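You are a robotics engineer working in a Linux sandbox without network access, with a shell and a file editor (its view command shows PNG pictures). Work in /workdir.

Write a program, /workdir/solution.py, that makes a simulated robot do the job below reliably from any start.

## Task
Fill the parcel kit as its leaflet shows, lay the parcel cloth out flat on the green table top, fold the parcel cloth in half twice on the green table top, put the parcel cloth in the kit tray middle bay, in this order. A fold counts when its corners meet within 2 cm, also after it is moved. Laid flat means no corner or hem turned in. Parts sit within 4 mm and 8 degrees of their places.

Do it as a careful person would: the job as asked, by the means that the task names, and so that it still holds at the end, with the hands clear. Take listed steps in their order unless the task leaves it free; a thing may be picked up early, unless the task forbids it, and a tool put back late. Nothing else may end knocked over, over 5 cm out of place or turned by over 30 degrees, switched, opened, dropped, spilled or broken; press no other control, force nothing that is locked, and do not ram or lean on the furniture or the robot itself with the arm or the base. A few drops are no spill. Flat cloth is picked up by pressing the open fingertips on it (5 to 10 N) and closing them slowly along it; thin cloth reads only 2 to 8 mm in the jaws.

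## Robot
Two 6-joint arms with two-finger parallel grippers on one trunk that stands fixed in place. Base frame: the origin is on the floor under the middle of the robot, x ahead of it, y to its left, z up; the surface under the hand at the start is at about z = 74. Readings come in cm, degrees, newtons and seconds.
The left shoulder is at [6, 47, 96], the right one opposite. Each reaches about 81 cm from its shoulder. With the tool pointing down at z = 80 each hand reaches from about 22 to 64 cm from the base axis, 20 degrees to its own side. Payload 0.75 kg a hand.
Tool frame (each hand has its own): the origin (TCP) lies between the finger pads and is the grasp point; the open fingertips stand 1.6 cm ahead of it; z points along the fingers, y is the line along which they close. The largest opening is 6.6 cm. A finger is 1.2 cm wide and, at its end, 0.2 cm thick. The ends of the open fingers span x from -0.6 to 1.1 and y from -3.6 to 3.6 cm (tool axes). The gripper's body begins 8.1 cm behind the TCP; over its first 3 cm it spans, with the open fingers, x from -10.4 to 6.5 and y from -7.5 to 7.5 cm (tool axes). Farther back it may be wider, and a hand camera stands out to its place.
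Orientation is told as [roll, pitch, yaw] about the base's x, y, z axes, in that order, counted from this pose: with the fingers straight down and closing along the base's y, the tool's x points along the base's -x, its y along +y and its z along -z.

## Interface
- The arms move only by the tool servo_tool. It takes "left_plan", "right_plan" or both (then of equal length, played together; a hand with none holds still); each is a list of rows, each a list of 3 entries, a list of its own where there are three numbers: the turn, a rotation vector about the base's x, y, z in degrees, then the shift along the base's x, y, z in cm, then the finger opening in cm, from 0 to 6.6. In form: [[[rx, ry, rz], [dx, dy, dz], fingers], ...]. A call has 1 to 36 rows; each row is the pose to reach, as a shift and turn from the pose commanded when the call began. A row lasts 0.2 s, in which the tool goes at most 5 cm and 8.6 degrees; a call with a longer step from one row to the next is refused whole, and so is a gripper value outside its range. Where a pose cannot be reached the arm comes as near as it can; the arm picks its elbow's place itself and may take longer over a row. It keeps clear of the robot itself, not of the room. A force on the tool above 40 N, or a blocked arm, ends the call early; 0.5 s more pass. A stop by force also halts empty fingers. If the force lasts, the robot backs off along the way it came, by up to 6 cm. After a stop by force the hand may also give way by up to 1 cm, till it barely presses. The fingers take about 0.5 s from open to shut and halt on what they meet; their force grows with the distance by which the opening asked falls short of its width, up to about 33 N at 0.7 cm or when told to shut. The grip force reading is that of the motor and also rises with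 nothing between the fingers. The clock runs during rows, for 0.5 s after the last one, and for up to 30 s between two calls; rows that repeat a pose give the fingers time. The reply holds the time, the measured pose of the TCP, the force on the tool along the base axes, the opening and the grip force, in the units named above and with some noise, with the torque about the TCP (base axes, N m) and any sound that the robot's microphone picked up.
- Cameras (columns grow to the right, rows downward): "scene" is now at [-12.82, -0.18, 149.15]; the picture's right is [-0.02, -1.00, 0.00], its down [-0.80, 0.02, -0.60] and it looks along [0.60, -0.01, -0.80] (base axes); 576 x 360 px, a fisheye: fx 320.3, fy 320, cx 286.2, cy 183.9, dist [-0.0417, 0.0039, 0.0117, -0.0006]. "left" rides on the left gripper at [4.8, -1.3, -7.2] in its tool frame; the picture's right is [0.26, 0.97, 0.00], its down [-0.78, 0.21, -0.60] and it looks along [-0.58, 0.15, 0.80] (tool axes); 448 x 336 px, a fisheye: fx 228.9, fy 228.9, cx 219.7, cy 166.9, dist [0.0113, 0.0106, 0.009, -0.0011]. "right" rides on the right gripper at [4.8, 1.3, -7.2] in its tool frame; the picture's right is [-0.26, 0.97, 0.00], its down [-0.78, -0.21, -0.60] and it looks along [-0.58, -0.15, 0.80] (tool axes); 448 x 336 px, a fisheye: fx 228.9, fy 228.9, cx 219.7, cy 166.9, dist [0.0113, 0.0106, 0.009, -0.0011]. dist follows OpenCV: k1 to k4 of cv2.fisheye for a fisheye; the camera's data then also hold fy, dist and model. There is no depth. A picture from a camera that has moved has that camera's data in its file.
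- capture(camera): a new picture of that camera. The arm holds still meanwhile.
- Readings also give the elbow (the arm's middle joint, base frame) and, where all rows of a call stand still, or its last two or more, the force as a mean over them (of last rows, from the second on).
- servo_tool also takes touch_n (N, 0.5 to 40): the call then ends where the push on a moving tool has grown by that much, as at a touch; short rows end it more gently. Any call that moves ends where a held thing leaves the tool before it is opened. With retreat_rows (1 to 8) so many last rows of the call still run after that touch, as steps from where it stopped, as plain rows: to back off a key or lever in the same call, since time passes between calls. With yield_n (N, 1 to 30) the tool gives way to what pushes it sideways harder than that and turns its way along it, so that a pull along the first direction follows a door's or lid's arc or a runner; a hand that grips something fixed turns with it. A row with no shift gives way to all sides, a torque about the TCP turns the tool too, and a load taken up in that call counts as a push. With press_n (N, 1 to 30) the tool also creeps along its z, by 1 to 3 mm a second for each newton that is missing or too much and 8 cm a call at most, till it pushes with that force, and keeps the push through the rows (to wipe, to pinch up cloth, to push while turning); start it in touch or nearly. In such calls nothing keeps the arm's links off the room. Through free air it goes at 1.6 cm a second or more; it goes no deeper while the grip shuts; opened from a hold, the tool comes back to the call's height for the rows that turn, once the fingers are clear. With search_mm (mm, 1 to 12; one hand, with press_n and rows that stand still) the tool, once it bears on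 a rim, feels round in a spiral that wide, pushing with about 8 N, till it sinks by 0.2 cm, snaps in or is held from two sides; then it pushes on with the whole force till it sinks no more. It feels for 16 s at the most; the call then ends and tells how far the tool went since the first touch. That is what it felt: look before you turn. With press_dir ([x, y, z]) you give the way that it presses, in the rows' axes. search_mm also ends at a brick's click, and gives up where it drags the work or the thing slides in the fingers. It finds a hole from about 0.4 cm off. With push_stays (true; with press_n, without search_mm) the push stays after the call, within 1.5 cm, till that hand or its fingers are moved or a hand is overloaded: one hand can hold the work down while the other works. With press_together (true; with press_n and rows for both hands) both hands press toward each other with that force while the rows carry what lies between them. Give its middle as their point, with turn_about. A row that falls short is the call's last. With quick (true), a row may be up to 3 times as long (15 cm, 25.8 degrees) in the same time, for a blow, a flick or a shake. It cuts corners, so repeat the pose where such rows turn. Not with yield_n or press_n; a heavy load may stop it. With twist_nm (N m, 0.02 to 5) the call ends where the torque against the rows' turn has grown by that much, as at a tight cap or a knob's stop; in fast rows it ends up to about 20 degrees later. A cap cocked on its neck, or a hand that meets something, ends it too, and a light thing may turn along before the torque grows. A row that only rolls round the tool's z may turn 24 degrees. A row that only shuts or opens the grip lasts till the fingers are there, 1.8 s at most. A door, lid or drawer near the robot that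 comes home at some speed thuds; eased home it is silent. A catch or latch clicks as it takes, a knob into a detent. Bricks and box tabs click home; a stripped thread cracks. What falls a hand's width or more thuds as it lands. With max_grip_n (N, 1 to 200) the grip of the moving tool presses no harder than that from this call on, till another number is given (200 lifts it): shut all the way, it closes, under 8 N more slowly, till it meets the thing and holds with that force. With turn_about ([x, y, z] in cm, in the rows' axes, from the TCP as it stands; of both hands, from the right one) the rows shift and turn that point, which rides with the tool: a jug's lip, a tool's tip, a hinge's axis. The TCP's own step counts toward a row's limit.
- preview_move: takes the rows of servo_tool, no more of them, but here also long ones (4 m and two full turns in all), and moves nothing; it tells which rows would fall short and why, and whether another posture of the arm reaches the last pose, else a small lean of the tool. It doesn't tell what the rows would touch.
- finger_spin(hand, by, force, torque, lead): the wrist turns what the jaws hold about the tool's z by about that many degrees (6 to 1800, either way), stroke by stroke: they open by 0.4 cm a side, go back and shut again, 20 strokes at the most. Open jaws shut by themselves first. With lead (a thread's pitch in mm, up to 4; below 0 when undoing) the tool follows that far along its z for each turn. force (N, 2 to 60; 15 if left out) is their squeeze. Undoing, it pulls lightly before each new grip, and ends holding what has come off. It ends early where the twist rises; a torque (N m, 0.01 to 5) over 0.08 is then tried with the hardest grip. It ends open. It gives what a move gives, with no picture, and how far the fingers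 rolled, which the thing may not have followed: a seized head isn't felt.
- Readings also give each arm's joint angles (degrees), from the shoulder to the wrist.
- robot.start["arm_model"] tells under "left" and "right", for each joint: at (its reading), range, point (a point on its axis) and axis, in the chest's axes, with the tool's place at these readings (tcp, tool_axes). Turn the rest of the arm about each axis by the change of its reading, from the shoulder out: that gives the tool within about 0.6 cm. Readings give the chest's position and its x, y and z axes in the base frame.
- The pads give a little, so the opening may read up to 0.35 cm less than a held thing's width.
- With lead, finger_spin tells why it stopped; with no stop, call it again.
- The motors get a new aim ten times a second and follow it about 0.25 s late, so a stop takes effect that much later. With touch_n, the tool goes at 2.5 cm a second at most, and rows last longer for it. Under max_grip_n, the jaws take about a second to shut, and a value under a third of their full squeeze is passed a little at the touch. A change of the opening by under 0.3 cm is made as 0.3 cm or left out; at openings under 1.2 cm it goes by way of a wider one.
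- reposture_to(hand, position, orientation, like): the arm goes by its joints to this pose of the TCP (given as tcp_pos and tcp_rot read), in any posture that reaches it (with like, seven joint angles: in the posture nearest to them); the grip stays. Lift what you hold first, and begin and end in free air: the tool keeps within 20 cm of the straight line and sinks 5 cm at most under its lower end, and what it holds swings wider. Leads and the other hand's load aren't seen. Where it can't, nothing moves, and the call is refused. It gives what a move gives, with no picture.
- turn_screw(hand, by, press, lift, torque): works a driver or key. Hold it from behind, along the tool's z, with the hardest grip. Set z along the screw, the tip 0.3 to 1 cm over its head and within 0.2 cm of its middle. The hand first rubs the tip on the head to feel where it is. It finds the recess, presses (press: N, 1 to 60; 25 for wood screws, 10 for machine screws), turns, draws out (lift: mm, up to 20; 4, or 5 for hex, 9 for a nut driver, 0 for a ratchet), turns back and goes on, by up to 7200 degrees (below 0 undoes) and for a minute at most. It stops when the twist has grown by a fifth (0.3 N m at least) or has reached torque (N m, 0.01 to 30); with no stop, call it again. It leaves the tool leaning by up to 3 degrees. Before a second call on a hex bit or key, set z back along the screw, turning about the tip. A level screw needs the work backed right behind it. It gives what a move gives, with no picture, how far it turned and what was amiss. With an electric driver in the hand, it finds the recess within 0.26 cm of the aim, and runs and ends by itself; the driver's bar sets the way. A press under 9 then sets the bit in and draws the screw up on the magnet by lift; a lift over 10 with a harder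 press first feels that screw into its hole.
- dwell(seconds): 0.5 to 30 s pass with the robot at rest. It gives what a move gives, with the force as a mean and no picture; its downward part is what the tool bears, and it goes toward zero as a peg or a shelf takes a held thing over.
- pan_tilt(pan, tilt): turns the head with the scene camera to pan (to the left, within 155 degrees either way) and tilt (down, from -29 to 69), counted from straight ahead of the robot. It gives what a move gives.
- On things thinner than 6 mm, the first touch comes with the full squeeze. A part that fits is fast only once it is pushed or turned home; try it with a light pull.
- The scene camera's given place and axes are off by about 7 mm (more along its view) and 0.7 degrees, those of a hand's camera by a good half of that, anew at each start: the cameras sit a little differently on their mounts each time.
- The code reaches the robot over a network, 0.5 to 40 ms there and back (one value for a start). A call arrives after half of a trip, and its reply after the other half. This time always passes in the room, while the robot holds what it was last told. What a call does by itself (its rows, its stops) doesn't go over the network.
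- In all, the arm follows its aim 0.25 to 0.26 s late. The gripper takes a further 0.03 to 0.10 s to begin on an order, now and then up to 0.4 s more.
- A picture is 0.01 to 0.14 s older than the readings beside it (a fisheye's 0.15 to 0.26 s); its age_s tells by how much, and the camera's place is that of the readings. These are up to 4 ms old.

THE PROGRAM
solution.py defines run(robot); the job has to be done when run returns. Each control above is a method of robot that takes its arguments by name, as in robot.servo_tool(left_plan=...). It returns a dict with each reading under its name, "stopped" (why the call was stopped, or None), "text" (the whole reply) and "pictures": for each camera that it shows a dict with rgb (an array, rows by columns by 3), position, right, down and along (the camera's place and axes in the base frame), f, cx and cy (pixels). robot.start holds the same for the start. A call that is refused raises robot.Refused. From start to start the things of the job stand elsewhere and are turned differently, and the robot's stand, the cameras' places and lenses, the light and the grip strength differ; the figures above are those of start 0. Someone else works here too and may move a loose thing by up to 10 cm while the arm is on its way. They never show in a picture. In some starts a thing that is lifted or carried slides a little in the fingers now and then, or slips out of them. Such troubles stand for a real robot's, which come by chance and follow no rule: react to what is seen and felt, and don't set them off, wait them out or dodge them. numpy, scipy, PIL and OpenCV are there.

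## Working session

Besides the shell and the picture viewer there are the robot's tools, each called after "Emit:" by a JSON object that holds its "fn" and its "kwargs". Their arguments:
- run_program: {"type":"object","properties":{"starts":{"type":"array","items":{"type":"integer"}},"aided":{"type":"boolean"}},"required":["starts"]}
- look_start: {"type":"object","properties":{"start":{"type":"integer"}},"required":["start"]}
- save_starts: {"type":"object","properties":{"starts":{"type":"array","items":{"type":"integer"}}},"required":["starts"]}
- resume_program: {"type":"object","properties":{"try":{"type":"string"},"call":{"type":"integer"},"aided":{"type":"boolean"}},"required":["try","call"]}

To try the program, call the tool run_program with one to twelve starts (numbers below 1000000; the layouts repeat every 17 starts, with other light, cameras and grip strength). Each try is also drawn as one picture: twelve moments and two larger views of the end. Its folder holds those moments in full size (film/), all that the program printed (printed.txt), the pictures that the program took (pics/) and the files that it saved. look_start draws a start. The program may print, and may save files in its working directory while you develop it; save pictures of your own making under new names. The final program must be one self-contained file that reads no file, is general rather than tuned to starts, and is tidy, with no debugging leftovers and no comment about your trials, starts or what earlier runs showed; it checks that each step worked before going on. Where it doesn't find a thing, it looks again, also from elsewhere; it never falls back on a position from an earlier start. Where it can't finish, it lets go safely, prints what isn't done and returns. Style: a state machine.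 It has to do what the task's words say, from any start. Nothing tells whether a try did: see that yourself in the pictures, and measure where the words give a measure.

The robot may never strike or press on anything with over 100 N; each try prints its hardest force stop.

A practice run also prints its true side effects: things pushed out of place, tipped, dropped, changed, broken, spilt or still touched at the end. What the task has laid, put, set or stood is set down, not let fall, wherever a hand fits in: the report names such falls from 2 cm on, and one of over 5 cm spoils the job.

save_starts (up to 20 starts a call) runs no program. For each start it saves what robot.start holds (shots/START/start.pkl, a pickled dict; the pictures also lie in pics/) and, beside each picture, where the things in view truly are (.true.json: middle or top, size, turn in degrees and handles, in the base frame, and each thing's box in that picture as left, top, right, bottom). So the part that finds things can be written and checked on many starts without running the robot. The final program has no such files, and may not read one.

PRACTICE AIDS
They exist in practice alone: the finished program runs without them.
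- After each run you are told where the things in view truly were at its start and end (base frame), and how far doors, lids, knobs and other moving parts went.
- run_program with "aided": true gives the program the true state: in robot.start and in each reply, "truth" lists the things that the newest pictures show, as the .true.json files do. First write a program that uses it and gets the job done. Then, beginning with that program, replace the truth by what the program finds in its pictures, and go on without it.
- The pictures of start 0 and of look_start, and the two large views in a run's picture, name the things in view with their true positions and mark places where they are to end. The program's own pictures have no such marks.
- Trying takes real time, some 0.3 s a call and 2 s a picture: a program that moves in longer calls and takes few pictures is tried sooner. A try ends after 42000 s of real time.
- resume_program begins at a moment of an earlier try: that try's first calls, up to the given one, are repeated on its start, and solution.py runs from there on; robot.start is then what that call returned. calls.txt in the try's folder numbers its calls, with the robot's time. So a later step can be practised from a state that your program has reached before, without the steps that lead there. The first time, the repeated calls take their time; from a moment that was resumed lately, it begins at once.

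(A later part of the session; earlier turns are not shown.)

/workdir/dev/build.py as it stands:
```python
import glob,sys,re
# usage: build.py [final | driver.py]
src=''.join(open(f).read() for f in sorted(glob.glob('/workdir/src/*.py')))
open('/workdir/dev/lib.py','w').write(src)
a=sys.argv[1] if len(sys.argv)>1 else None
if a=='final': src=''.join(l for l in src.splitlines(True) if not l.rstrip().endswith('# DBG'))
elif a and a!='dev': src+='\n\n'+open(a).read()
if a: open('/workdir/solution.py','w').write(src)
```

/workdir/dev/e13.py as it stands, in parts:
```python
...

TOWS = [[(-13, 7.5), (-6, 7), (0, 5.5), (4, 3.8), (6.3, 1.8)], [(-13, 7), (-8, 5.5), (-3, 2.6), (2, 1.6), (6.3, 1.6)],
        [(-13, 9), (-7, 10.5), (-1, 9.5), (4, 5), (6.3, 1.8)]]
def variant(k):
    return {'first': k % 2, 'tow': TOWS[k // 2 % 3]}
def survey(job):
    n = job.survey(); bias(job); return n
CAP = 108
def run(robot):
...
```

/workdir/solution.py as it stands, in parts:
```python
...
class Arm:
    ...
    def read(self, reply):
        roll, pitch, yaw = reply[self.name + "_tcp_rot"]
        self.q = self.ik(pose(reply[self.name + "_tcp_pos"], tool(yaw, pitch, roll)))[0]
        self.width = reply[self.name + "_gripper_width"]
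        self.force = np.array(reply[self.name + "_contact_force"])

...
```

```bash
cd /workdir; sed -n 330,600p src/h_cloth.py
```

```text
            plan = hands.plan({arm: grab})[1]
            if plan:
                log('fetch', arm.name, grab.point, grab.stops[-1])  # DBG
                self.approach({arm: grab}, plan[0])
                hands.take({arm: grab}, plan[0])
                self.finder.cloth.T = self.tail = None
                hands.carry(plan[1:], 2.5)
                hands.release([arm])
                return "inspect"
        raise Retry("no hand reaches the cloth")

    def put_down(self):
        """After a mishap: lowers what the hands still hold onto the middle of the table, and frees them."""
        rig, hands = self.rig, self.hands
        arms, self.expected = hands.holding, None
        for arm in rig.arms:
            if arm not in arms:
                rig.fingers({arm: max(arm.width, 3.0)})
                rig.rise(arm)
        if len(arms) == 1:
            rig.park(rig.other(arms[0]))
        tips = np.array([apply(arm.tcp, PAD) for arm in arms])
        if arms and (tips[:, 2].max() > TABLE + 4 or tips[:, 1].max() < self.wall):
            middle, height = tips.mean(0), tips[:, 2].max() - TABLE
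            offsets = (tips - middle) * (1, 1, 0)
            offsets *= 15 / max(15, norm(offsets[0]))
            lifts = [on_table(middle, 36), on_table((38, 2), 36)] * int(middle[1] < self.wall + 5)
            for x, y in ((29, 6), (33, 9), (27, 0), (36, 3)):
                way = np.array((lifts or [on_table((42, y), min(height, 36))])
                               + [on_table((x + 7, y), min(height, 36) / 2 + 1), on_table((x, y), 1)])
                plan = hands.onward({arm: way + offset for arm, offset in zip(arms, offsets)})
                if plan:
                    hands.carry(plan)
                    break
            self.tail = None
        if arms:
            hands.release(arms)

    # ------------------------------------------------------------ folding

    def crease_grabs(self, ends, way, lift):
        """The grabs that lift the cloth by the crease between its ends, and take the crease's middle along a way."""
        across, grabs = unit(ends[0] - ends[1]), {}
        swivel, half = wrap(90 - heading(across)), norm(ends[0] - ends[1]) / 2 - 2.6
        for arm, sense in zip(self.rig.arms, (1, -1)):
            grab = grabs[arm] = Grab(ends.mean(0) + sense * half * across, heading(across) + 90, 4.5)
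            middle = ends.mean(0) + lift * Z
            grab.stops = np.vstack([middle + sense * half * across, (middle + way[0]) / 2 + sense * half * turn(2, swivel / 2) @ across,
                                    way + sense * half * Y])
            grab.spins = swivel * np.r_[0, 0.5, np.ones(len(way))]
        return grabs

    def fold(self):
        """Pinches the cloth at both ends of the crease, lifts it so that it hangs double, and lays it down trailing."""
        hands, quad, hang = self.hands, self.outline.quad(), SHORT / 2 - 2.2
        middles = (quad + np.roll(quad, -1, 0)) / 2
        ends = max((middles[::2], middles[1::2]), key=lambda ends: norm(ends[0] - ends[1]))
        for x, y in itertools.product((0, 1.5, -1.5), (13.5, 11.5)):
            tips = on_table((max(29.5, self.finder.front + 6.5) + x, y))
            grabs = self.crease_grabs(ends[np.argsort(-ends[:, 1])], grazing(tips, hang, tips[0] - 20.5), hang + 5.5)
            cost, plan = hands.plan(grabs)
            log('fold way', ends[:, :2].round(1).tolist(), tips[:2], cost)  # DBG
            if plan:
                break
        else:
            print("the hands do not reach the crease")
            self.remedies.append("pull" if self.remedies[-2:] != ["pull"] * 2 else "spread")
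            return self.remedies[-1]
        self.approach(grabs, plan[0])
        dbg.status('before fold')  # DBG
        hands.take(grabs, plan[0])
        dbg.quick(self, 'f-taken')  # DBG
        self.finder.cloth.T = self.tail = None
        hands.carry(plan[1:4], 2.0)
        self.rig.call("dwell", seconds=0.5)
        dbg.quick(self, 'f-hanging')  # DBG
        hands.carry(plan[4:6], 1.5)
        dbg.quick(self, 'f-grazed')  # DBG
        hands.carry(plan[6:], 1.5)
        dbg.quick(self, 'f-landed')  # DBG
        hands.loosen(grabs, 3.0, 0.1 * Z, 2.5 * (X + Z))
        dbg.quick(self, 'f-released')  # DBG
        self.expect(tips + SHORT / 4 * X, SHORT / 2 * X, LONG * Y)
        self.folds = 1
        return "inspect"

    def fold_over(self):
        """Lifts the strip's right end with both hands, draws its left end near, and turns the one over onto the other."""
        rig, hands, quad = self.rig, self.hands, self.outline.quad()
        start, end = (row[np.argsort(row[:, 0])] for row in np.split(quad[np.argsort(quad[:, 1])], 2))
        along = unit(end[1] - start[1])
        across = np.cross(along, Z)
        ears = {rig.left: Ear(start[0], along, across), rig.right: Ear(start[1], along, -across)}
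        grabs = {rig.left: Shove(ears[rig.left], (-0.6, 2.2), 4.7, 2 * PLY, (0.29, 0.62)),
                 rig.right: Shove(ears[rig.right], (-0.6, 1.4), 4.7, 2 * PLY)}
        arc = np.array([(-22.5, 22), (-18.5, 19), (-9, 13), (-3, 5.5), (0, 1.5)]) @ (along, Z)
        for y in max(5, self.wall + 24.5) + np.array([0, 1.5, -1.5]):
            move = (y - start[0, 1] - 4.1) * along
            way = np.vstack([3 * along + 6 * Z, move + arc])
            for grab in grabs.values():
                grab.stops, grab.spins = grab.point + grab.draw + way, np.zeros(len(way))
            cost, plan = hands.plan(grabs)
            log('fold over way', start[:, :2].round(1).tolist(), y, cost, plan and list(plan[0].values()))  # DBG
            if plan:
                break
        else:
            print("the hands do not reach the end of the folded cloth")
            self.folds = 0
            return "spread"
        views = self.approach(grabs, plan[0])
        poses = {arm: shifted(T, self.locate(ears[arm], 2.5, [views[arm]])) for arm, T in plan[0].items()}
        dbg.quick(self, 'before')  # DBG
        hands.take(grabs, poses)
        dbg.quick(self, 'taken', rig.left)  # DBG
        self.finder.cloth.T = None
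        pads = {arm: on_table(apply(arm.tcp, PAD)) for arm in grabs}
        tail = Ear(start[0] + move + 6 * along, -along, across)
        length = (pads[rig.left] - ears[rig.left].tip) @ along

        def onto_tail(stops):
            shift = tail.tip - ears[rig.left].tip + 0.15 * across - 2 * length * along
            return hands.onward({arm: pad + shift + stops for arm, pad in pads.items()})

        hands.carry(hands.onward({arm: pad + way[:2] for arm, pad in pads.items()}) or plan[1:3], 2.2)
        self.locate(tail, 7, (self.picture(arm) for arm in (None, rig.left)))
        dbg.quick(self, 'drawn', None, tail.tip); log('ear', length, pads[rig.left] - ears[rig.left].tip)  # DBG
        hands.carry(onto_tail(arc[1:-1] + 0.9 * along) or plan[3:-1], 2.2)
        self.locate(tail, 4, [self.picture(rig.left)])
        dbg.quick(self, 'aim', None, tail.tip)  # DBG
        hands.carry(onto_tail(np.outer((3, 1.5), Z)) or plan[-1:], 1.0)
        self.expect(tail.tip - LONG / 4 * along + SHORT / 4 * across, LONG / 2 * along, SHORT / 2 * across)
        self.folds, self.closed = 2, -along
        hands.loosen(grabs, 2.4, 1.2 * along, along + 3 * Z)
        dbg.quick(self, 'folded', rig.left)  # DBG
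        rig.slide(rig.right, shifted(rig.right.tcp, 4 * Z - 14 * Y))
        for margin in (norm(start[1] - start[0]) - 1.9, 1.9):
            shove = Shove(Ear(tail.tip + 4 * PLY * Z, -along, across), (-0.35, margin), OPEN, -0.23)
            plan = hands.onward({rig.left: [shove]})
            log('wipe', margin, plan and list(plan[0].values()))  # DBG
            if plan:
                hands.wipe(rig.left, shove, plan[0][rig.left])
                dbg.quick(self, 'wiped')  # DBG
        return "inspect"

    # ------------------------------------------------------------ stowing

    def packet(self):
        """The packet's corners, the middle of its closed edge, and the direction in which that edge faces."""
        quad = self.outline.quad()
        middles = (quad + np.roll(quad, -1, 0)) / 2
        k = (unit(middles - quad.mean(0)) @ self.closed).argmax()
        self.closed = unit(middles[k] - middles[k - 2])
        return quad, middles[k], self.closed

    def bay(self):
        """The middle of the tray on the table, and the direction along its bays towards the robot."""
        T = self.finder.tray.T
        return on_table(pos(T)), -np.sign(T[0, 0]) * T[:3, 0]

    def lane(self, quad, goal, swivel):
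        """The places of the packet's middle, and its turns, on a smooth way to the goal between tray and leaflet."""
        tray, leaflet, middle = self.finder.tray, self.finder.leaflet, quad.mean(0)
        rim = np.vstack(np.linspace(quad, np.roll(quad, 1, 0), 9)) - middle
        gate = (apply(tray.T, TRAY.half) + apply(leaflet.T, -LEAFLET.WIDTH / 2 * Y)) / 2
        marks = np.array([middle, *[gate, on_table((goal[0], self.wall))] * int(middle[1] > self.wall), goal])
        arcs = np.r_[0, np.cumsum(norm(np.diff(marks[:, :2], axis=0)))]
        shares = np.linspace(0, 1, 3 + 2 * int(arcs[-1] / 8))
        way = np.array([*(np.interp(shares * arcs[-1], arcs, marks[:, k]) for k in (0, 1)), swivel * shares]).T

        def misfit(inner):
            way[1:-1] = inner.reshape(-1, 3)
            swept, steps = apply(pose(on_table(way, 1), turn(2, way[:, 2])), rim), np.diff(way, axis=0) * (1, 1, 0.2)
            gaps = np.minimum(box_distance(apply(inv(tray.T), swept)[..., :2], TRAY.half[:2]), leaflet.distance(swept))
            return np.r_[0.4 * steps.ravel(), np.diff(steps, axis=0).ravel(), np.maximum(3.5 - gaps, 0).ravel()]

        misfit(least_squares(misfit, way[1:-1].flatten(), max_nfev=30).x)
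        gap = 3.5 - misfit(way[1:-1].copy())[6 * len(way) - 9:].max()  # DBG
        dbg.V['gap'] = gap  # DBG
        return on_table(way[::2]), way[::2, 2]

    def slide(self):
        """Slides the packet round the tray to behind its far wall, turning its closed edge towards the middle bay."""
        hands, arm = self.hands, self.rig.right
        (quad, edge, closed), (centre, inward) = self.packet(), self.bay()
        middle, swivel = quad.mean(0), wrap(heading(inward) - heading(closed))
        goal = centre - (16.4 + norm(edge - middle)) * inward
        way, spins = self.lane(quad, goal, swivel)
        grab = Grab.skid(way + turn(2, spins) @ (2.2 * np.cross(Z, closed)), heading(closed) + 90 + spins, 6.0)
        cost, plan = hands.plan({arm: grab})
        log('slide way', middle[:2], swivel, 'gap', dbg.V['gap'], np.c_[way[:, :2], spins].round(0).tolist(), cost)  # DBG
        if not plan:
            raise Retry("the right hand cannot slide the packet")
        self.approach({arm: grab}, plan[0])
        dbg.quick(self, 'before slide')  # DBG
        hands.drag(plan, 7)
        dbg.quick(self, 'slid')  # DBG
        self.closed, self.slides = inward, self.slides + 1
        self.expect(goal, LONG / 2 * inward, SHORT / 2 * np.cross(Z, inward))
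        return "inspect"

    def stow(self):
        """Pinches the packet's closed edge, and tows it over the far wall into the middle bay."""
        rig, hands, finder, arm = self.rig, self.hands, self.finder, self.rig.right
        finder.follow(finder.tray, rig.picture())
        (quad, edge, closed), (centre, inward) = self.packet(), self.bay()
        side, swivel = np.cross(Z, inward), wrap(heading(inward) - heading(closed))
        beyond, aside = (centre - edge) @ inward, (quad.mean(0) - centre) @ side
        log('packet', beyond, aside, swivel)  # DBG
        if abs(beyond - 17.4) > 2.2 + self.slides / 4 or max(abs(aside), abs(swivel) / 7) > 1 + self.slides / 2:
            return "slide"
        depth = 4.85
        depth = dbg.V.get('depth', depth)  # DBG
        grab = Shove(Ear(edge, -closed, np.cross(Z, closed)), (-0.9, 0), depth + 0.9, 4 * PLY, (0.55, OPEN))
        way = np.array([(-13, 9), (-7, 10.5), (-1, 9.5), (4, 5), (11.15 - depth, 1.8)]) @ (inward, Z)
        grab.stops = np.vstack([grab.point + grab.draw + 1.5 * inward + 6 * Z, centre + way])
        grab.spins = swivel * np.r_[0, np.ones(len(way))]
        cost, plan = hands.plan({arm: grab})
        log('stow way', edge[:2], cost, plan and [plan[0][arm], plan[-1][arm]])  # DBG
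        if not plan:
            raise Retry("the right hand cannot tow the packet into the tray")
        self.approach({arm: grab}, plan[0])
        dbg.quick(self, 's-before')  # DBG
        hands.take({arm: grab}, plan[0])
        dbg.quick(self, 's-taken', arm)  # DBG
        finder.cloth.T = None
        hands.carry(plan[1:3], 1.5)
        dbg.scene(self, 's-raised')  # DBG
        hands.carry(plan[3:5], 1.5)
        dbg.scene(self, 's-half')  # DBG
        hands.carry(plan[5:], 1.5)
        dbg.quick(self, 's-landed', arm)  # DBG
        hands.loosen([arm], 3.0, 1.2 * inward + 0.3 * Z, 3.5 * Z)
        dbg.quick(self, 's-opened')  # DBG
        return "check"

    def check(self):
        """Looks whether the packet lies in the middle bay, inside its walls."""
        rig, tray = self.rig, self.finder.tray
        floor = apply(tray.T, mesh(np.linspace(-7, 7, 15), np.linspace(-5, 5, 11), [TRAY.FLOOR + 1]))
        walls = apply(tray.T, TRAY.lines[np.abs(TRAY.lines[:, 1]) < 10, :3])
        rig.right.grip = OPEN
        goal = rig.viewpoint(rig.right, pos(tray.T), 28, pitches=(-30, -15, -45, 0), points=walls)
        if goal is not None:
            rig.go(rig.right, goal)
        view = rig.picture(rig.right)
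        filled, covered = ((sample(view.share("cloth", "white", "tinted"), view.pixel(points)) > 0.5)[view.sees(points)]
                           for points in (floor, walls))
        log('check', filled.sum(), len(filled), covered.sum(), len(covered)); dbg.view(self, view, 'check'); dbg.quick(self, 'stowed')  # DBG
        if filled.sum() < 0.4 * len(filled) + 1:
            raise Retry("the packet is not in the middle bay")
        self.stage = len(self.DUTIES)
        return "finish"
```

```bash
cd /workdir; python3 - <<'E'
p='dev/e13.py'; s=open(p).read()
a=s.index('TOWS = ['); b=s.index('def survey(job)')
s=s[:a]+"def variant(k):\n    return {'depth': (4.85, 4.1)[k % 2]}\n"+s[b:]
s=s.replace('CAP = 108','CAP = 88')
open(p,'w').write(s)
E
python3 dev/build.py dev; cd dev; timeout 400 python3 t59.py "[0]" heap fold 2>&1 | tail -5 | cut -c1-400; cd ..; python3 dev/build.py dev/e13.py; python3 -m pyflakes solution.py 2>/dev/null | head; python3 -c "import ast;ast.parse(open('solution.py').read())"; cp -r src src_026
```

```text
  inspect>pull 1cpu 4s pull>inspect 4cpu 16s ((0 1.60 0 2.73 ((0 24) (24 12))))
the cloth is not flat yet: it measures 28.4 by 38.7 cm
  inspect>pull 2cpu 7s pull>inspect 4cpu 16s ((1 1.60 0 2.47 ((12 24) (12 24))))
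  inspect>fold 2cpu 7s fold>inspect 1cpu 29s (([29.5 13.5] 1.37)) fold over>inspect 3cpu 67s ((7.10 3.96 (28 2))) ((13.23 (8)) (1.90 (4)))
    stow>slide 0 slide>inspect 1cpu 26s (([36.05 -1.35] 3.31 1.34)) (12 20 24 24 20 12 8) stow>check 1cpu 87s ((16.39 -0.05 -0.04)) ((1.18 (6 0))) check>RETRY 
```

Emit:
{"fn": "run_program", "kwargs": {"starts": [111,112,113,114,115,116,117,118,119,120,121,122], "aided": true}}

```text
start 111: the program ran to its end; ended at 1071 s after 527 calls; force stops 0; side effects: none; picture: runs/026_start111/film.png
truly, at the start (base frame, cm): black foam block middle [39.8, 39.0, 76.0], turned -128.0 degrees; pink foam block middle [40.4, 19.7, 76.0], turned -96.0 degrees; thread reel middle [48.9, 9.9, 77.1], turned 78.0 degrees; gum bottle middle [37.4, -6.2, 77.9], turned 77.0 degrees; gum bottle middle [50.2, -22.4, 77.9], turned 64.0 degrees; thread reel middle [41.6, 9.4, 77.1], turned 179.0 degrees; candle middle [25.7, 10.6, 78.2], turned -56.0 degrees; wax stick middle [25.2, -4.3, 74.8], turned -90.0 degrees; parcel seal middle [40.7, -17.1, 78.2], turned -89.0 degrees; wax stick middle [32.6, 2.6, 74.8], turned -96.0 degrees; candle middle [41.1, -24.7, 78.2], turned -102.0 degrees; parcel cloth middle [48.9, -4.5, 75.9], its own corners [[39.8, -1.4, 74.1], [52.1, 0.6, 74.1], [63.4, -6.4, 74.1], [46.3, -16.3, 74.1]], 28% lying open; kit tray middle bay top [39.0, -43.0, 74.4], turned -90.0 degrees; kit tray middle [39.0, -43.0, 75.5], turned -90.0 degrees; parcel kit leaflet middle [66.9, 23.3, 87.3], turned -86.0 degrees
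truly, at the end (base frame, cm): black foam block middle [39.1, -30.7, 76.4], turned -91.0 degrees; pink foam block middle [38.5, -55.7, 76.4], turned 89.0 degrees; thread reel middle [48.2, -31.0, 77.5], turned 46.0 degrees; gum bottle middle [42.0, -30.8, 78.3], turned 30.0 degrees; gum bottle middle [36.0, -30.6, 78.3], turned 47.0 degrees; thread reel middle [30.1, -30.5, 77.5], turned -166.0 degrees; candle middle [29.1, -55.4, 78.6], turned -145.0 degrees; wax stick middle [43.2, -55.8, 78.9], turned 179.0 degrees; parcel seal middle [38.5, -55.7, 78.6], turned -150.0 degrees; wax stick middle [33.7, -55.6, 78.9], turned 179.0 degrees; candle middle [48.0, -55.8, 78.6], turned -148.0 degrees; parcel cloth middle [66.6, -42.1, 74.5], its own corners [[76.4, -35.0, 74.1], [74.9, -37.2, 74.3], [76.2, -35.9, 75.8], [74.5, -36.7, 74.8]], 26% lying open; green table top top [52.0, -10.0, 74.0], turned -90.0 degrees; kit tray middle bay top [38.9, -43.2, 74.4], turned -91.0 degrees; parcel tag box middle [74.0, -65.0, 76.5], turned -87.0 degrees; kit tray middle [38.9, -43.2, 75.5], turned -91.0 degrees
the cloth is not flat yet: it measures 25.8 by 17.9 cm
the cloth is not flat yet: it measures 27.5 by 39.1 cm
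the cloth is not flat yet: it measures 26.7 by 40.3 cm
the cloth is not flat yet: it measures 28.7 by 39.5 cm
the cloth is not flat yet: it measures 28.0 by 40.0 cm
the cloth is not flat yet: a corner is turned in
the cloth is not flat yet: VETO
the cloth is not flat yet: VETO
the cloth is not flat yet: a corner is turned in
the cloth is not flat yet: VETO

start 112: the program ran to its end; ended at 1092 s after 564 calls; force stops 0; side effects: none; picture: runs/026_start112/film.png
truly, at the start (base frame, cm): black foam block middle [36.9, 42.2, 76.0], turned -90.0 degrees; pink foam block middle [40.4, 28.0, 76.0], turned -75.0 degrees; thread reel middle [33.0, 11.0, 77.1], turned -89.0 degrees; gum bottle middle [22.5, -8.9, 77.9], turned -84.0 degrees; gum bottle middle [34.9, -7.2, 77.9], turned -25.0 degrees; thread reel middle [39.2, 11.1, 77.1], turned -3.0 degrees; candle middle [28.4, 18.7, 78.2], turned -121.0 degrees; wax stick middle [20.1, 1.2, 74.8], turned -77.0 degrees; parcel seal middle [37.1, -13.6, 78.2], turned -10.0 degrees; wax stick middle [26.3, 2.9, 74.8], turned -93.0 degrees; candle middle [30.5, -17.2, 78.2], turned -72.0 degrees; parcel cloth middle [46.1, -1.8, 75.7], its own corners [[36.4, 4.2, 74.1], [49.3, 4.1, 74.1], [62.0, -5.9, 74.1], [39.8, -15.1, 74.1]], 34% lying open; green table top top [47.0, -5.0, 74.0], turned -90.0 degrees; kit tray middle bay top [34.0, -38.0, 74.4], turned -90.0 degrees; kit tray middle [34.0, -38.0, 75.5], turned -90.0 degrees; parcel kit leaflet middle [64.6, 28.2, 87.3], turned -89.0 degrees
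truly, at the end (base frame, cm): black foam block middle [33.1, -25.0, 76.4], turned 91.0 degrees; pink foam block middle [33.7, -50.0, 76.4], turned 91.0 degrees; thread reel middle [42.1, -24.9, 77.5], turned -118.0 degrees; gum bottle middle [36.1, -25.0, 78.3], turned -111.0 degrees; gum bottle middle [30.1, -25.2, 78.3], turned 7.0 degrees; thread reel middle [24.1, -25.1, 77.5], turned 42.0 degrees; candle middle [24.4, -50.1, 78.6], turned -105.0 degrees; wax stick middle [38.3, -49.9, 78.9], turned 0.0 degrees; parcel seal middle [33.8, -50.0, 78.6], turned -46.0 degrees; wax stick middle [29.0, -50.1, 78.9], turned -180.0 degrees; candle middle [43.0, -49.8, 78.6], turned -130.0 degrees; parcel cloth middle [38.9, -2.7, 74.6], its own corners [[29.8, 5.2, 74.4], [32.4, 4.5, 74.3], [42.5, -2.8, 74.6], [31.6, 7.2, 75.5]], 27% lying open; green table top top [47.0, -5.0, 74.0], turned -90.0 degrees; kit tray middle bay top [33.4, -37.4, 74.4], turned -89.0 degrees; kit tray middle [33.4, -37.4, 75.5], turned -89.0 degrees; parcel kit leaflet middle [64.6, 28.2, 87.3], turned -89.0 degrees
the cloth is not flat yet: it measures 24.0 by 23.9 cm
the cloth is not flat yet: it measures 26.7 by 37.9 cm
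the cloth is not flat yet: it measures 26.3 by 40.9 cm
the cloth is not flat yet: it measures 28.3 by 39.1 cm
the cloth is not flat yet: a side is not straight
the cloth is not flat yet: it measures 28.5 by 40.1 cm
the cloth is not flat yet: VETO
the cloth is not flat yet: a side is not straight
the cloth is not flat yet: VETO
the cloth is not flat yet: VETO

start 113: the program ran to its end; ended at 823 s after 440 calls; force stops 0; side effects: none; picture: runs/026_start113/film.png
truly, at the start (base frame, cm): black foam block middle [33.5, 30.0, 76.0], turned -90.0 degrees; pink foam block middle [36.2, 21.1, 76.0], turned 98.0 degrees; thread reel middle [32.5, 5.2, 77.1], turned -93.0 degrees; gum bottle middle [29.4, -13.0, 77.9], turned -72.0 degrees; gum bottle middle [45.1, 9.7, 77.9], turned -1.0 degrees; thread reel middle [24.0, 37.1, 77.1], turned -99.0 degrees; candle middle [27.5, 9.8, 78.2], turned -103.0 degrees; wax stick middle [21.8, 3.1, 74.8], turned -106.0 degrees; parcel seal middle [41.5, -20.5, 78.2], turned -51.0 degrees; wax stick middle [27.5, -4.1, 74.8], turned -104.0 degrees; candle middle [37.5, -10.3, 78.2], turned -121.0 degrees; parcel cloth middle [46.1, -7.1, 75.7], its own corners [[36.6, -1.2, 74.1], [50.0, -3.1, 74.1], [62.5, -6.7, 74.1], [42.9, -20.1, 74.1]], 31% lying open; green table top top [47.0, -10.0, 74.0], turned -90.0 degrees; kit tray middle bay top [34.0, -43.0, 74.4], turned -90.0 degrees; kit tray middle [34.0, -43.0, 75.5], turned -90.0 degrees
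truly, at the end (base frame, cm): 
seat: the black foam block is not seen in its place
seat: the black foam block is not seen in its place
Not done: the wax stick is not in its place; the parcel seal is not in its place; the cloth is not laid flat; its first fold is not made; its second fold is not made; it is not in the middle bay

start 114: the program ran to its end; ended at 1065 s after 531 calls; force stops 0; side effects: none; picture: runs/026_start114/film.png
truly, at the start (base frame, cm): black foam block middle [45.0, 39.2, 76.0], turned -116.0 degrees; pink foam block middle [42.1, 23.9, 76.0], turned 91.0 degrees; thread reel middle [30.2, 8.1, 77.1], turned 162.0 degrees; gum bottle middle [25.1, -11.0, 77.9], turned -71.0 degrees; gum bottle middle [31.2, 15.9, 77.9], turned 106.0 degrees; thread reel middle [48.7, 12.6, 77.1], turned -43.0 degrees; candle middle [40.6, 12.1, 78.2], turned -106.0 degrees; wax stick middle [37.6, 1.9, 74.8], turned -92.0 degrees; parcel seal middle [50.5, -19.6, 78.2], turned -143.0 degrees; wax stick middle [33.3, -5.6, 74.8], turned -87.0 degrees; candle middle [38.4, -19.1, 78.2], turned -88.0 degrees; parcel cloth middle [54.6, -5.9, 75.7], its own corners [[46.3, 1.2, 74.1], [58.4, -0.5, 74.1], [68.8, -11.8, 74.1], [47.3, -19.0, 74.1]], 33% lying open; green table top top [52.0, -10.0, 74.0], turned -90.0 degrees; kit tray middle bay top [39.0, -43.0, 74.4], turned -90.0 degrees; kit tray middle [39.0, -43.0, 75.5], turned -90.0 degrees
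truly, at the end (base frame, cm): black foam block middle [38.6, -30.6, 76.4], turned 90.0 degrees; pink foam block middle [38.3, -55.5, 76.4], turned -90.0 degrees; thread reel middle [47.6, -30.7, 77.5], turned 115.0 degrees; gum bottle middle [35.5, -30.6, 78.3], turned 7.0 degrees; gum bottle middle [41.6, -30.7, 78.3], turned 13.0 degrees; thread reel middle [29.5, -30.5, 77.5], turned -103.0 degrees; candle middle [28.9, -55.4, 78.6], turned -121.0 degrees; wax stick middle [33.6, -55.6, 78.9], turned 3.0 degrees; parcel seal middle [38.2, -55.5, 78.6], turned 81.0 degrees; wax stick middle [42.9, -55.5, 78.9], turned -90.0 degrees; candle middle [47.8, -55.5, 78.6], turned -134.0 degrees; parcel cloth middle [39.5, -42.3, 74.9], its own corners [[49.4, -34.8, 75.2], [49.9, -35.5, 75.3], [47.3, -35.3, 75.8], [49.3, -34.8, 75.9]], 26% lying open; green table top top [52.0, -10.0, 74.0], turned -90.0 degrees; kit tray middle bay top [38.5, -43.0, 74.4], turned -91.0 degrees; kit tray middle [38.5, -43.0, 75.5], turned -91.0 degrees; foam corner middle [13.6, 87.0, 75.8], turned -90.0 degrees
seat: a move was stopped: stopped in row 5 (right hand): the held thing left the tool; the commanded pose is now the measured one
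set down: a move was stopped: stopped in row 5 (right hand): the held thing left the tool; the commanded pose is now the measured one
the cloth is not flat yet: it measures 21.3 by 25.5 cm
the cloth is not flat yet: it measures 27.6 by 37.6 cm
the cloth is not flat yet: it measures 27.2 by 40.2 cm
the cloth is not flat yet: it measures 28.3 by 39.1 cm
the cloth is not flat yet: it measures 28.1 by 39.8 cm
the cloth is not flat yet: a corner is turned in

start 115: the program ran to its end; ended at 970 s after 484 calls; force stops 0; side effects: none; picture: runs/026_start115/film.png
truly, at the start (base frame, cm): black foam block middle [35.4, 33.7, 76.0], turned -70.0 degrees; pink foam block middle [34.2, 15.3, 76.0], turned -90.0 degrees; thread reel middle [23.3, 3.3, 77.1], turned -104.0 degrees; gum bottle middle [21.7, -17.8, 77.9], turned -96.0 degrees; gum bottle middle [31.2, -15.9, 77.9], turned -68.0 degrees; thread reel middle [40.5, 2.3, 77.1], turned 10.0 degrees; candle middle [27.2, 9.4, 78.2], turned -64.0 degrees; wax stick middle [24.2, -9.3, 74.8], turned -98.0 degrees; parcel seal middle [47.2, -26.3, 78.2], turned -16.0 degrees; wax stick middle [28.6, -3.6, 74.8], turned -95.0 degrees; candle middle [30.4, -28.2, 78.2], turned -122.0 degrees; parcel cloth middle [49.3, -12.6, 75.8], its own corners [[40.0, -7.3, 74.1], [52.5, -7.7, 74.1], [62.2, -18.0, 74.1], [47.2, -25.0, 74.1]], 32% lying open; green table top top [47.0, -15.0, 74.0], turned -90.0 degrees; kit tray middle bay top [34.0, -48.0, 74.4], turned -90.0 degrees; kit tray middle [34.0, -48.0, 75.5], turned -90.0 degrees; parcel kit leaflet middle [62.7, 26.8, 87.3], turned -91.0 degrees
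truly, at the end (base frame, cm): black foam block middle [33.5, -35.5, 76.4], turned 90.0 degrees; pink foam block middle [33.6, -60.7, 76.4], turned 90.0 degrees; thread reel middle [42.6, -35.5, 77.5], turned -166.0 degrees; gum bottle middle [36.5, -35.6, 78.3], turned -111.0 degrees; gum bottle middle [30.5, -35.6, 78.3], turned -98.0 degrees; thread reel middle [24.5, -35.5, 77.5], turned -95.0 degrees; candle middle [24.1, -60.6, 78.6], turned -155.0 degrees; wax stick middle [38.2, -60.7, 78.9], turned 4.0 degrees; parcel seal middle [33.5, -60.7, 78.6], turned -77.0 degrees; wax stick middle [28.9, -60.8, 78.9], turned 180.0 degrees; candle middle [42.9, -60.6, 78.6], turned 179.0 degrees; parcel cloth middle [33.8, -4.1, 74.5], its own corners [[26.6, 4.8, 74.1], [27.5, 5.2, 74.1], [27.3, 6.0, 75.3], [28.0, 6.9, 75.7]], 26% lying open; green table top top [47.0, -15.0, 74.0], turned -90.0 degrees; kit tray middle bay top [33.5, -48.1, 74.4], turned -90.0 degrees; kit tray middle [33.5, -48.1, 75.5], turned -90.0 degrees; parcel kit leaflet middle [62.7, 26.8, 87.3], turned -91.0 degrees
the cloth is not flat yet: it measures 17.9 by 26.4 cm
the cloth is not flat yet: it measures 27.0 by 38.4 cm
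the cloth is not flat yet: it measures 27.0 by 37.3 cm
the cloth is not flat yet: it measures 27.7 by 37.5 cm
the cloth is not flat yet: it measures 27.2 by 39.0 cm
the cloth is not flat yet: it measures 28.6 by 39.2 cm
the cloth is not flat yet: it measures 26.4 by 38.0 cm

start 116: the program ran to its end; ended at 951 s after 499 calls; force stops 0; side effects: none; picture: runs/026_start116/film.png
truly, at the start (base frame, cm): black foam block middle [33.9, 39.2, 76.0], turned -18.0 degrees; pink foam block middle [40.1, 20.0, 76.0], turned -93.0 degrees; thread reel middle [35.8, 2.8, 77.1], turned 96.0 degrees; gum bottle middle [40.6, -11.8, 77.9], turned 53.0 degrees; gum bottle middle [50.0, -21.5, 77.9], turned 114.0 degrees; thread reel middle [50.4, 6.5, 77.1], turned 137.0 degrees; candle middle [30.2, 11.3, 78.2], turned -57.0 degrees; wax stick middle [29.9, -12.8, 74.8], turned -119.0 degrees; parcel seal middle [26.5, -23.3, 78.2], turned -70.0 degrees; wax stick middle [30.3, -1.2, 74.8], turned -88.0 degrees; candle middle [37.7, -18.5, 78.2], turned -79.0 degrees; parcel cloth middle [45.9, -5.6, 75.7], its own corners [[37.1, -0.6, 74.1], [49.9, 1.9, 75.1], [62.4, -4.8, 74.1], [40.7, -17.6, 74.4]], 31% lying open; green table top top [52.0, -10.0, 74.0], turned -90.0 degrees; kit tray middle bay top [39.0, -43.0, 74.4], turned -90.0 degrees; kit tray middle [39.0, -43.0, 75.5], turned -90.0 degrees
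truly, at the end (base frame, cm): black foam block middle [38.6, -30.5, 76.4], turned 90.0 degrees; pink foam block middle [38.8, -55.4, 76.4], turned 91.0 degrees; thread reel middle [47.7, -30.4, 77.5], turned 52.0 degrees; gum bottle middle [41.6, -30.4, 78.3], turned -21.0 degrees; gum bottle middle [35.6, -30.5, 78.3], turned 114.0 degrees; thread reel middle [29.6, -30.5, 77.5], turned 168.0 degrees; candle middle [29.5, -55.5, 78.6], turned -176.0 degrees; wax stick middle [43.5, -55.3, 78.9], turned 92.0 degrees; parcel seal middle [38.8, -55.3, 78.6], turned -148.0 degrees; wax stick middle [34.0, -55.4, 78.9], turned 91.0 degrees; candle middle [48.3, -55.3, 78.6], turned -138.0 degrees; parcel cloth middle [42.0, -40.9, 75.1], its own corners [[50.8, -34.7, 77.3], [51.1, -34.4, 77.2], [48.7, -33.8, 75.9], [49.5, -35.4, 77.9]], 25% lying open; green table top top [52.0, -10.0, 74.0], turned -90.0 degrees; kit tray middle bay top [38.8, -43.0, 74.4], turned -89.0 degrees; kit tray middle [38.8, -43.0, 75.5], turned -89.0 degrees; foam corner middle [13.6, 87.0, 75.8], turned -90.0 degrees
the cloth is not flat yet: it measures 24.3 by 19.5 cm
the cloth is not flat yet: it measures 27.0 by 35.2 cm
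the cloth is not flat yet: it measures 26.1 by 39.2 cm
the cloth is not flat yet: it measures 27.7 by 40.9 cm
the cloth is not flat yet: a side is not straight

start 117: the program ran to its end; ended at 1075 s after 542 calls; force stops 0; side effects: none; picture: runs/026_start117/film.png
truly, at the start (base frame, cm): black foam block middle [33.5, 23.7, 76.0], turned -89.0 degrees; pink foam block middle [33.8, 16.5, 76.0], turned -91.0 degrees; thread reel middle [43.5, 37.5, 77.1], turned -130.0 degrees; gum bottle middle [21.9, 7.8, 77.9], turned -46.0 degrees; gum bottle middle [38.7, -25.7, 77.9], turned 80.0 degrees; thread reel middle [44.3, 1.6, 77.1], turned -8.0 degrees; candle middle [23.2, 2.6, 78.2], turned -62.0 degrees; wax stick middle [20.0, -5.3, 74.8], turned -95.0 degrees; parcel seal middle [45.1, -27.8, 78.2], turned 179.0 degrees; wax stick middle [29.5, -16.0, 74.8], turned -128.0 degrees; candle middle [39.1, -19.0, 78.2], turned -69.0 degrees; parcel cloth middle [43.3, -11.6, 75.9], its own corners [[33.7, -7.9, 74.1], [47.0, -3.4, 74.3], [58.7, -14.0, 74.1], [45.5, -15.8, 75.9]], 26% lying open; green table top top [47.0, -15.0, 74.0], turned -90.0 degrees; kit tray middle bay top [34.0, -48.0, 74.4], turned -90.0 degrees; kit tray middle [34.0, -48.0, 75.5], turned -90.0 degrees
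truly, at the end (base frame, cm): black foam block middle [33.6, -35.7, 76.4], turned 90.0 degrees; pink foam block middle [33.5, -60.5, 76.4], turned 90.0 degrees; thread reel middle [24.5, -35.6, 77.5], turned 170.0 degrees; gum bottle middle [30.6, -35.7, 78.3], turned -93.0 degrees; gum bottle middle [36.5, -35.7, 78.3], turned 109.0 degrees; thread reel middle [42.6, -35.6, 77.5], turned -24.0 degrees; candle middle [24.1, -60.4, 78.6], turned -168.0 degrees; wax stick middle [28.9, -60.4, 78.9], turned -179.0 degrees; parcel seal middle [33.5, -60.4, 78.6], turned 118.0 degrees; wax stick middle [38.3, -60.5, 78.9], turned 179.0 degrees; candle middle [42.9, -60.5, 78.6], turned -130.0 degrees; parcel cloth middle [33.7, -47.9, 74.8], its own corners [[40.7, -40.8, 74.7], [40.9, -40.6, 74.5], [44.1, -41.1, 76.0], [44.8, -41.6, 75.9]], 28% lying open; green table top top [47.0, -15.0, 74.0], turned -90.0 degrees; kit tray middle bay top [33.6, -48.1, 74.4], turned -90.0 degrees; kit tray middle [33.6, -48.1, 75.5], turned -90.0 degrees; folded orange t-shirt middle [30.1, 84.2, 77.5], turned -89.0 degrees
the cloth is not flat yet: it measures 16.0 by 25.1 cm
the cloth is not flat yet: it measures 25.8 by 39.3 cm
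the cloth is not flat yet: it measures 25.8 by 38.1 cm
the cloth is not flat yet: it measures 28.9 by 39.6 cm
the cloth is not flat yet: it measures 28.1 by 40.2 cm
the cloth is not flat yet: it measures 29.0 by 39.6 cm
the cloth is not flat yet: it measures 28.4 by 39.6 cm

start 118: the program ran to its end; ended at 405 s after 186 calls; force stops 0; side effects: none; picture: runs/026_start118/film.png
truly, at the start (base frame, cm): black foam block middle [38.9, 38.5, 76.0], turned 119.0 degrees; pink foam block middle [39.6, 18.9, 76.0], turned -91.0 degrees; thread reel middle [28.8, -19.0, 77.1], turned -137.0 degrees; gum bottle middle [35.3, -15.6, 77.9], turned -76.0 degrees; gum bottle middle [42.1, -21.8, 77.9], turned 29.0 degrees; thread reel middle [51.1, 12.4, 77.1], turned -103.0 degrees; candle middle [39.2, 7.7, 78.2], turned -85.0 degrees; wax stick middle [25.3, 2.3, 74.8], turned -101.0 degrees; parcel seal middle [44.9, 10.1, 78.2], turned 86.0 degrees; wax stick middle [33.5, 4.5, 74.8], turned -89.0 degrees; candle middle [34.9, -9.0, 78.2], turned -121.0 degrees; parcel cloth middle [50.7, -5.8, 75.7], its own corners [[41.7, -1.6, 74.1], [53.7, 2.6, 74.8], [65.0, -8.8, 74.1], [46.8, -19.1, 74.1]], 30% lying open; kit tray middle bay top [39.0, -43.0, 74.4], turned -90.0 degrees; kit tray middle [39.0, -43.0, 75.5], turned -90.0 degrees
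truly, at the end (base frame, cm): black foam block middle [38.7, -30.7, 76.4], turned -90.0 degrees; pink foam block middle [38.4, -55.5, 76.4], turned -90.0 degrees; thread reel middle [47.7, -30.7, 77.5], turned -167.0 degrees; gum bottle middle [40.2, -17.6, 75.6], turned -112.0 degrees; gum bottle middle [42.1, -21.8, 77.9], turned 29.0 degrees; thread reel middle [29.7, -30.7, 77.5], turned -133.0 degrees; candle middle [39.2, 7.7, 78.2], turned -85.0 degrees; wax stick middle [25.3, 2.3, 74.8], turned -101.0 degrees; parcel seal middle [44.9, 10.1, 78.2], turned 86.0 degrees; wax stick middle [33.5, 4.5, 74.8], turned -89.0 degrees; candle middle [34.9, -9.0, 78.2], turned -121.0 degrees; parcel cloth middle [50.7, -5.8, 75.7], its own corners [[41.7, -1.6, 74.1], [53.7, 2.6, 74.8], [65.0, -8.8, 74.1], [46.8, -19.1, 74.1]], 30% lying open; green table top top [52.0, -10.0, 74.0], turned -90.0 degrees; kit tray middle bay top [38.5, -43.1, 74.4], turned -90.0 degrees; kit tray middle [38.5, -43.1, 75.5], turned -90.0 degrees; foam corner middle [13.6, 87.0, 75.8], turned -90.0 degrees
take: a move was stopped: stopped in row 6 (right hand): the held thing left the tool; the commanded pose is now the measured one
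take: the gum bottle is not where it was
take: the gum bottle is not where it was
take: the gum bottle is not where it was
take: the gum bottle is not where it was
take: the gum bottle is not where it was
take: the gum bottle is not where it was
Not done: the gum bottle is not in its place; the gum bottle is not in its place; the candle is not in its place; the candle is not in its place; the wax stick is not in its place; the wax stick is not in its place; the parcel seal is not in its place; the cloth is not laid flat; its first fold is not made; its second fold is not made; it is not in the middle bay

start 119: the program ran to its end; ended at 967 s after 490 calls; force stops 0; side effects: none; picture: runs/026_start119/film.png
truly, at the start (base frame, cm): black foam block middle [31.9, 47.0, 76.0], turned 25.0 degrees; pink foam block middle [37.4, 27.6, 76.0], turned -78.0 degrees; thread reel middle [31.7, 17.3, 77.1], turned -95.0 degrees; gum bottle middle [49.0, -13.1, 77.9], turned -147.0 degrees; gum bottle middle [25.4, 0.3, 77.9], turned 121.0 degrees; thread reel middle [44.3, 42.9, 77.1], turned 8.0 degrees; candle middle [20.9, 21.1, 78.2], turned -86.0 degrees; wax stick middle [23.5, 11.9, 74.8], turned -105.0 degrees; parcel seal middle [37.6, 17.2, 78.2], turned 145.0 degrees; wax stick middle [32.1, -0.3, 74.8], turned -114.0 degrees; candle middle [42.1, -8.7, 78.2], turned -118.0 degrees; parcel cloth middle [46.1, 7.1, 75.7], its own corners [[35.1, 14.5, 74.1], [46.9, 14.5, 74.1], [61.2, 4.0, 74.1], [42.1, -6.3, 74.1]], 32% lying open; green table top top [47.0, 0.0, 74.0], turned -90.0 degrees; kit tray middle bay top [34.0, -33.0, 74.4], turned -90.0 degrees; kit tray middle [34.0, -33.0, 75.5], turned -90.0 degrees; parcel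 kit leaflet middle [62.2, 37.2, 87.3], turned -89.0 degrees
truly, at the end (base frame, cm): black foam block middle [33.7, -20.6, 76.4], turned 90.0 degrees; pink foam block middle [33.6, -45.7, 76.4], turned 90.0 degrees; thread reel middle [24.7, -20.7, 77.5], turned -44.0 degrees; gum bottle middle [36.8, -20.7, 78.3], turned -143.0 degrees; gum bottle middle [30.8, -20.7, 78.3], turned 62.0 degrees; thread reel middle [42.8, -20.6, 77.5], turned -81.0 degrees; candle middle [24.3, -45.7, 78.6], turned -40.0 degrees; wax stick middle [28.9, -45.6, 78.9], turned -180.0 degrees; parcel seal middle [33.5, -45.8, 78.6], turned 56.0 degrees; wax stick middle [38.4, -45.6, 78.9], turned -180.0 degrees; candle middle [43.0, -45.6, 78.6], turned -162.0 degrees; parcel cloth middle [35.3, 11.0, 74.2], its own corners [[20.3, 31.3, 74.5], [49.1, 29.5, 74.1], [50.1, -9.5, 74.1], [20.5, -9.6, 74.1]], 97% lying open; green table top top [47.0, 0.0, 74.0], turned -90.0 degrees; kit tray middle bay top [33.7, -33.1, 74.4], turned -90.0 degrees; parcel kit leaflet middle [62.2, 37.2, 87.3], turned -89.0 degrees; kit tray middle [33.7, -33.1, 75.5], turned -90.0 degrees
the cloth is not flat yet: it measures 24.7 by 24.8 cm
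the cloth is not flat yet: it measures 27.8 by 36.7 cm
the cloth is not flat yet: it measures 28.0 by 43.1 cm
the cloth is not flat yet: it measures 29.0 by 39.4 cm
the cloth is not flat yet: it measures 28.4 by 40.1 cm
the cloth is not flat yet: a side is not straight
the cloth is not flat yet: it measures 28.1 by 41.4 cm
the cloth is not flat yet: a side is not straight
the cloth is not flat yet: it measures 29.6 by 43.0 cm

start 120: the program ran to its end; ended at 1068 s after 539 calls; force stops 0; side effects: none; picture: runs/026_start120/film.png
truly, at the start (base frame, cm): black foam block middle [43.4, 33.8, 76.0], turned 112.0 degrees; pink foam block middle [38.5, 21.0, 76.0], turned -90.0 degrees; thread reel middle [47.9, 7.8, 77.1], turned 174.0 degrees; gum bottle middle [61.9, 2.1, 77.9], turned 175.0 degrees; gum bottle middle [26.3, -19.1, 77.9], turned 176.0 degrees; thread reel middle [35.5, 4.4, 77.1], turned -180.0 degrees; candle middle [48.0, 14.8, 78.2], turned -116.0 degrees; wax stick middle [29.7, -11.0, 74.8], turned -60.0 degrees; parcel seal middle [43.2, -13.5, 78.2], turned -95.0 degrees; wax stick middle [31.2, 2.0, 74.8], turned -93.0 degrees; candle middle [49.1, -23.9, 78.2], turned -61.0 degrees; parcel cloth middle [49.8, -8.8, 75.8], its own corners [[39.7, -5.3, 74.1], [52.9, -4.4, 74.1], [65.2, -11.8, 74.1], [43.9, -18.6, 74.1]], 29% lying open; green table top top [52.0, -10.0, 74.0], turned -90.0 degrees; kit tray middle bay top [39.0, -43.0, 74.4], turned -90.0 degrees; kit tray middle [39.0, -43.0, 75.5], turned -90.0 degrees
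truly, at the end (base frame, cm): black foam block middle [38.8, -31.0, 76.4], turned 88.0 degrees; pink foam block middle [38.2, -56.0, 76.4], turned 89.0 degrees; thread reel middle [47.9, -31.1, 77.5], turned 173.0 degrees; gum bottle middle [41.7, -31.0, 78.3], turned 114.0 degrees; gum bottle middle [35.8, -30.8, 78.3], turned 175.0 degrees; thread reel middle [29.9, -30.7, 77.5], turned 165.0 degrees; candle middle [28.9, -55.8, 78.6], turned 108.0 degrees; wax stick middle [42.8, -56.1, 78.9], turned 0.0 degrees; parcel seal middle [38.2, -56.0, 78.6], turned -156.0 degrees; wax stick middle [33.4, -55.9, 78.9], turned 89.0 degrees; candle middle [47.6, -56.2, 78.6], turned -92.0 degrees; parcel cloth middle [37.7, -42.1, 75.0], its own corners [[47.0, -34.5, 75.1], [46.1, -36.8, 74.7], [46.6, -35.6, 75.7], [48.1, -36.0, 76.5]], 25% lying open; green table top top [52.0, -10.0, 74.0], turned -90.0 degrees; kit tray middle bay top [38.6, -43.5, 74.4], turned -92.0 degrees; kit tray middle [38.6, -43.5, 75.5], turned -92.0 degrees; foam corner middle [13.6, 87.0, 75.8], turned -90.0 degrees
the cloth is not flat yet: it measures 25.4 by 17.1 cm
the cloth is not flat yet: it measures 27.7 by 36.5 cm
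the cloth is not flat yet: it measures 27.1 by 39.1 cm
the cloth is not flat yet: it measures 28.7 by 39.5 cm
the cloth is not flat yet: it measures 29.0 by 40.4 cm

start 121: the program ran to its end; ended at 912 s after 457 calls; force stops 0; side effects: none; picture: runs/026_start121/film.png
truly, at the start (base frame, cm): black foam block middle [32.3, 42.0, 76.0], turned 111.0 degrees; pink foam block middle [33.7, 26.3, 76.0], turned -101.0 degrees; thread reel middle [33.6, 12.0, 77.1], turned -100.0 degrees; gum bottle middle [25.6, -10.5, 77.9], turned -49.0 degrees; gum bottle middle [32.4, 3.3, 77.9], turned -4.0 degrees; thread reel middle [40.3, 15.9, 77.1], turned -24.0 degrees; candle middle [33.8, 18.0, 78.2], turned -54.0 degrees; wax stick middle [21.4, 7.4, 74.8], turned -69.0 degrees; parcel seal middle [32.8, -9.0, 78.2], turned -156.0 degrees; wax stick middle [27.4, 7.0, 74.8], turned -98.0 degrees; candle middle [40.1, -18.1, 78.2], turned -63.0 degrees; parcel cloth middle [47.6, -1.3, 75.6], its own corners [[36.9, 3.0, 74.1], [51.6, 6.9, 74.1], [60.7, -6.3, 74.1], [43.6, -14.5, 74.3]], 31% lying open; green table top top [47.0, -5.0, 74.0], turned -90.0 degrees; kit tray middle bay top [34.0, -38.0, 74.4], turned -90.0 degrees; kit tray middle [34.0, -38.0, 75.5], turned -90.0 degrees; parcel kit leaflet middle [61.5, 32.9, 87.3], turned -91.0 degrees
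truly, at the end (base frame, cm): black foam block middle [33.5, -25.6, 76.4], turned -89.0 degrees; pink foam block middle [33.7, -50.6, 76.4], turned 91.0 degrees; thread reel middle [42.6, -25.5, 77.5], turned -159.0 degrees; gum bottle middle [36.5, -25.6, 78.3], turned -80.0 degrees; gum bottle middle [30.5, -25.6, 78.3], turned -32.0 degrees; thread reel middle [24.6, -25.7, 77.5], turned -68.0 degrees; candle middle [24.3, -50.8, 78.6], turned 139.0 degrees; wax stick middle [38.5, -50.6, 78.9], turned -177.0 degrees; parcel seal middle [33.7, -50.6, 78.6], turned 145.0 degrees; wax stick middle [29.0, -50.7, 78.9], turned -178.0 degrees; candle middle [43.2, -50.5, 78.6], turned -106.0 degrees; parcel cloth middle [35.1, -37.9, 74.9], its own corners [[45.3, -31.8, 74.7], [46.0, -31.2, 74.5], [43.8, -31.0, 75.9], [45.2, -31.2, 75.5]], 26% lying open; green table top top [47.0, -5.0, 74.0], turned -90.0 degrees; kit tray middle bay top [33.7, -38.0, 74.4], turned -89.0 degrees; kit tray middle [33.7, -38.0, 75.5], turned -89.0 degrees
the cloth is not flat yet: it measures 21.1 by 23.3 cm
the cloth is not flat yet: it measures 27.8 by 38.4 cm
the cloth is not flat yet: it measures 28.6 by 39.8 cm

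start 122: the program ran to its end; ended at 975 s after 499 calls; force stops 0; side effects: none; picture: runs/026_start122/film.png
truly, at the start (base frame, cm): black foam block middle [38.5, 30.0, 76.0], turned -82.0 degrees; pink foam block middle [33.2, 17.3, 76.0], turned -87.0 degrees; thread reel middle [36.3, 5.9, 77.1], turned 78.0 degrees; gum bottle middle [35.8, -22.2, 77.9], turned -14.0 degrees; gum bottle middle [25.3, -24.5, 77.9], turned 9.0 degrees; thread reel middle [50.0, 10.5, 77.1], turned -76.0 degrees; candle middle [24.9, 7.0, 78.2], turned -88.0 degrees; wax stick middle [20.5, -5.8, 74.8], turned -104.0 degrees; parcel seal middle [35.0, -13.2, 78.2], turned -97.0 degrees; wax stick middle [29.3, -1.7, 74.8], turned -125.0 degrees; candle middle [34.7, -28.9, 78.2], turned -58.0 degrees; parcel cloth middle [48.1, -9.7, 75.9], its own corners [[36.3, -4.2, 74.1], [50.5, -5.1, 74.1], [65.4, -6.2, 74.1], [46.7, -25.4, 74.1]], 35% lying open; green table top top [47.0, -15.0, 74.0], turned -90.0 degrees; kit tray middle bay top [34.0, -48.0, 74.4], turned -90.0 degrees; kit tray middle [34.0, -48.0, 75.5], turned -90.0 degrees
truly, at the end (base frame, cm): black foam block middle [33.7, -35.6, 76.4], turned 90.0 degrees; pink foam block middle [33.5, -60.6, 76.4], turned 90.0 degrees; thread reel middle [42.7, -35.7, 77.5], turned 33.0 degrees; gum bottle middle [30.8, -35.7, 78.3], turned 14.0 degrees; gum bottle middle [36.7, -35.7, 78.3], turned -22.0 degrees; thread reel middle [24.7, -35.7, 77.5], turned -137.0 degrees; candle middle [24.1, -60.5, 78.6], turned 166.0 degrees; wax stick middle [38.2, -60.7, 78.9], turned 180.0 degrees; parcel seal middle [33.5, -60.6, 78.6], turned -173.0 degrees; wax stick middle [28.7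, -60.6, 78.9], turned 180.0 degrees; candle middle [42.8, -60.7, 78.6], turned -118.0 degrees; parcel cloth middle [36.0, -48.2, 74.8], its own corners [[46.1, -42.2, 75.4], [46.1, -41.3, 75.1], [44.4, -40.8, 76.0], [45.7, -42.1, 76.7]], 26% lying open; green table top top [47.0, -15.0, 74.0], turned -90.0 degrees; kit tray middle bay top [33.6, -48.1, 74.4], turned -90.0 degrees; kit tray middle [33.6, -48.1, 75.5], turned -90.0 degrees; folded orange t-shirt middle [30.1, 84.2, 77.5], turned -89.0 degrees
the cloth is not flat yet: it measures 28.0 by 21.7 cm
the cloth is not flat yet: it measures 27.3 by 38.9 cm
the cloth is not flat yet: it measures 28.1 by 40.4 cm
the cloth is not flat yet: it measures 28.1 by 38.7 cm
the cloth is not flat yet: it measures 28.3 by 40.0 cm
```

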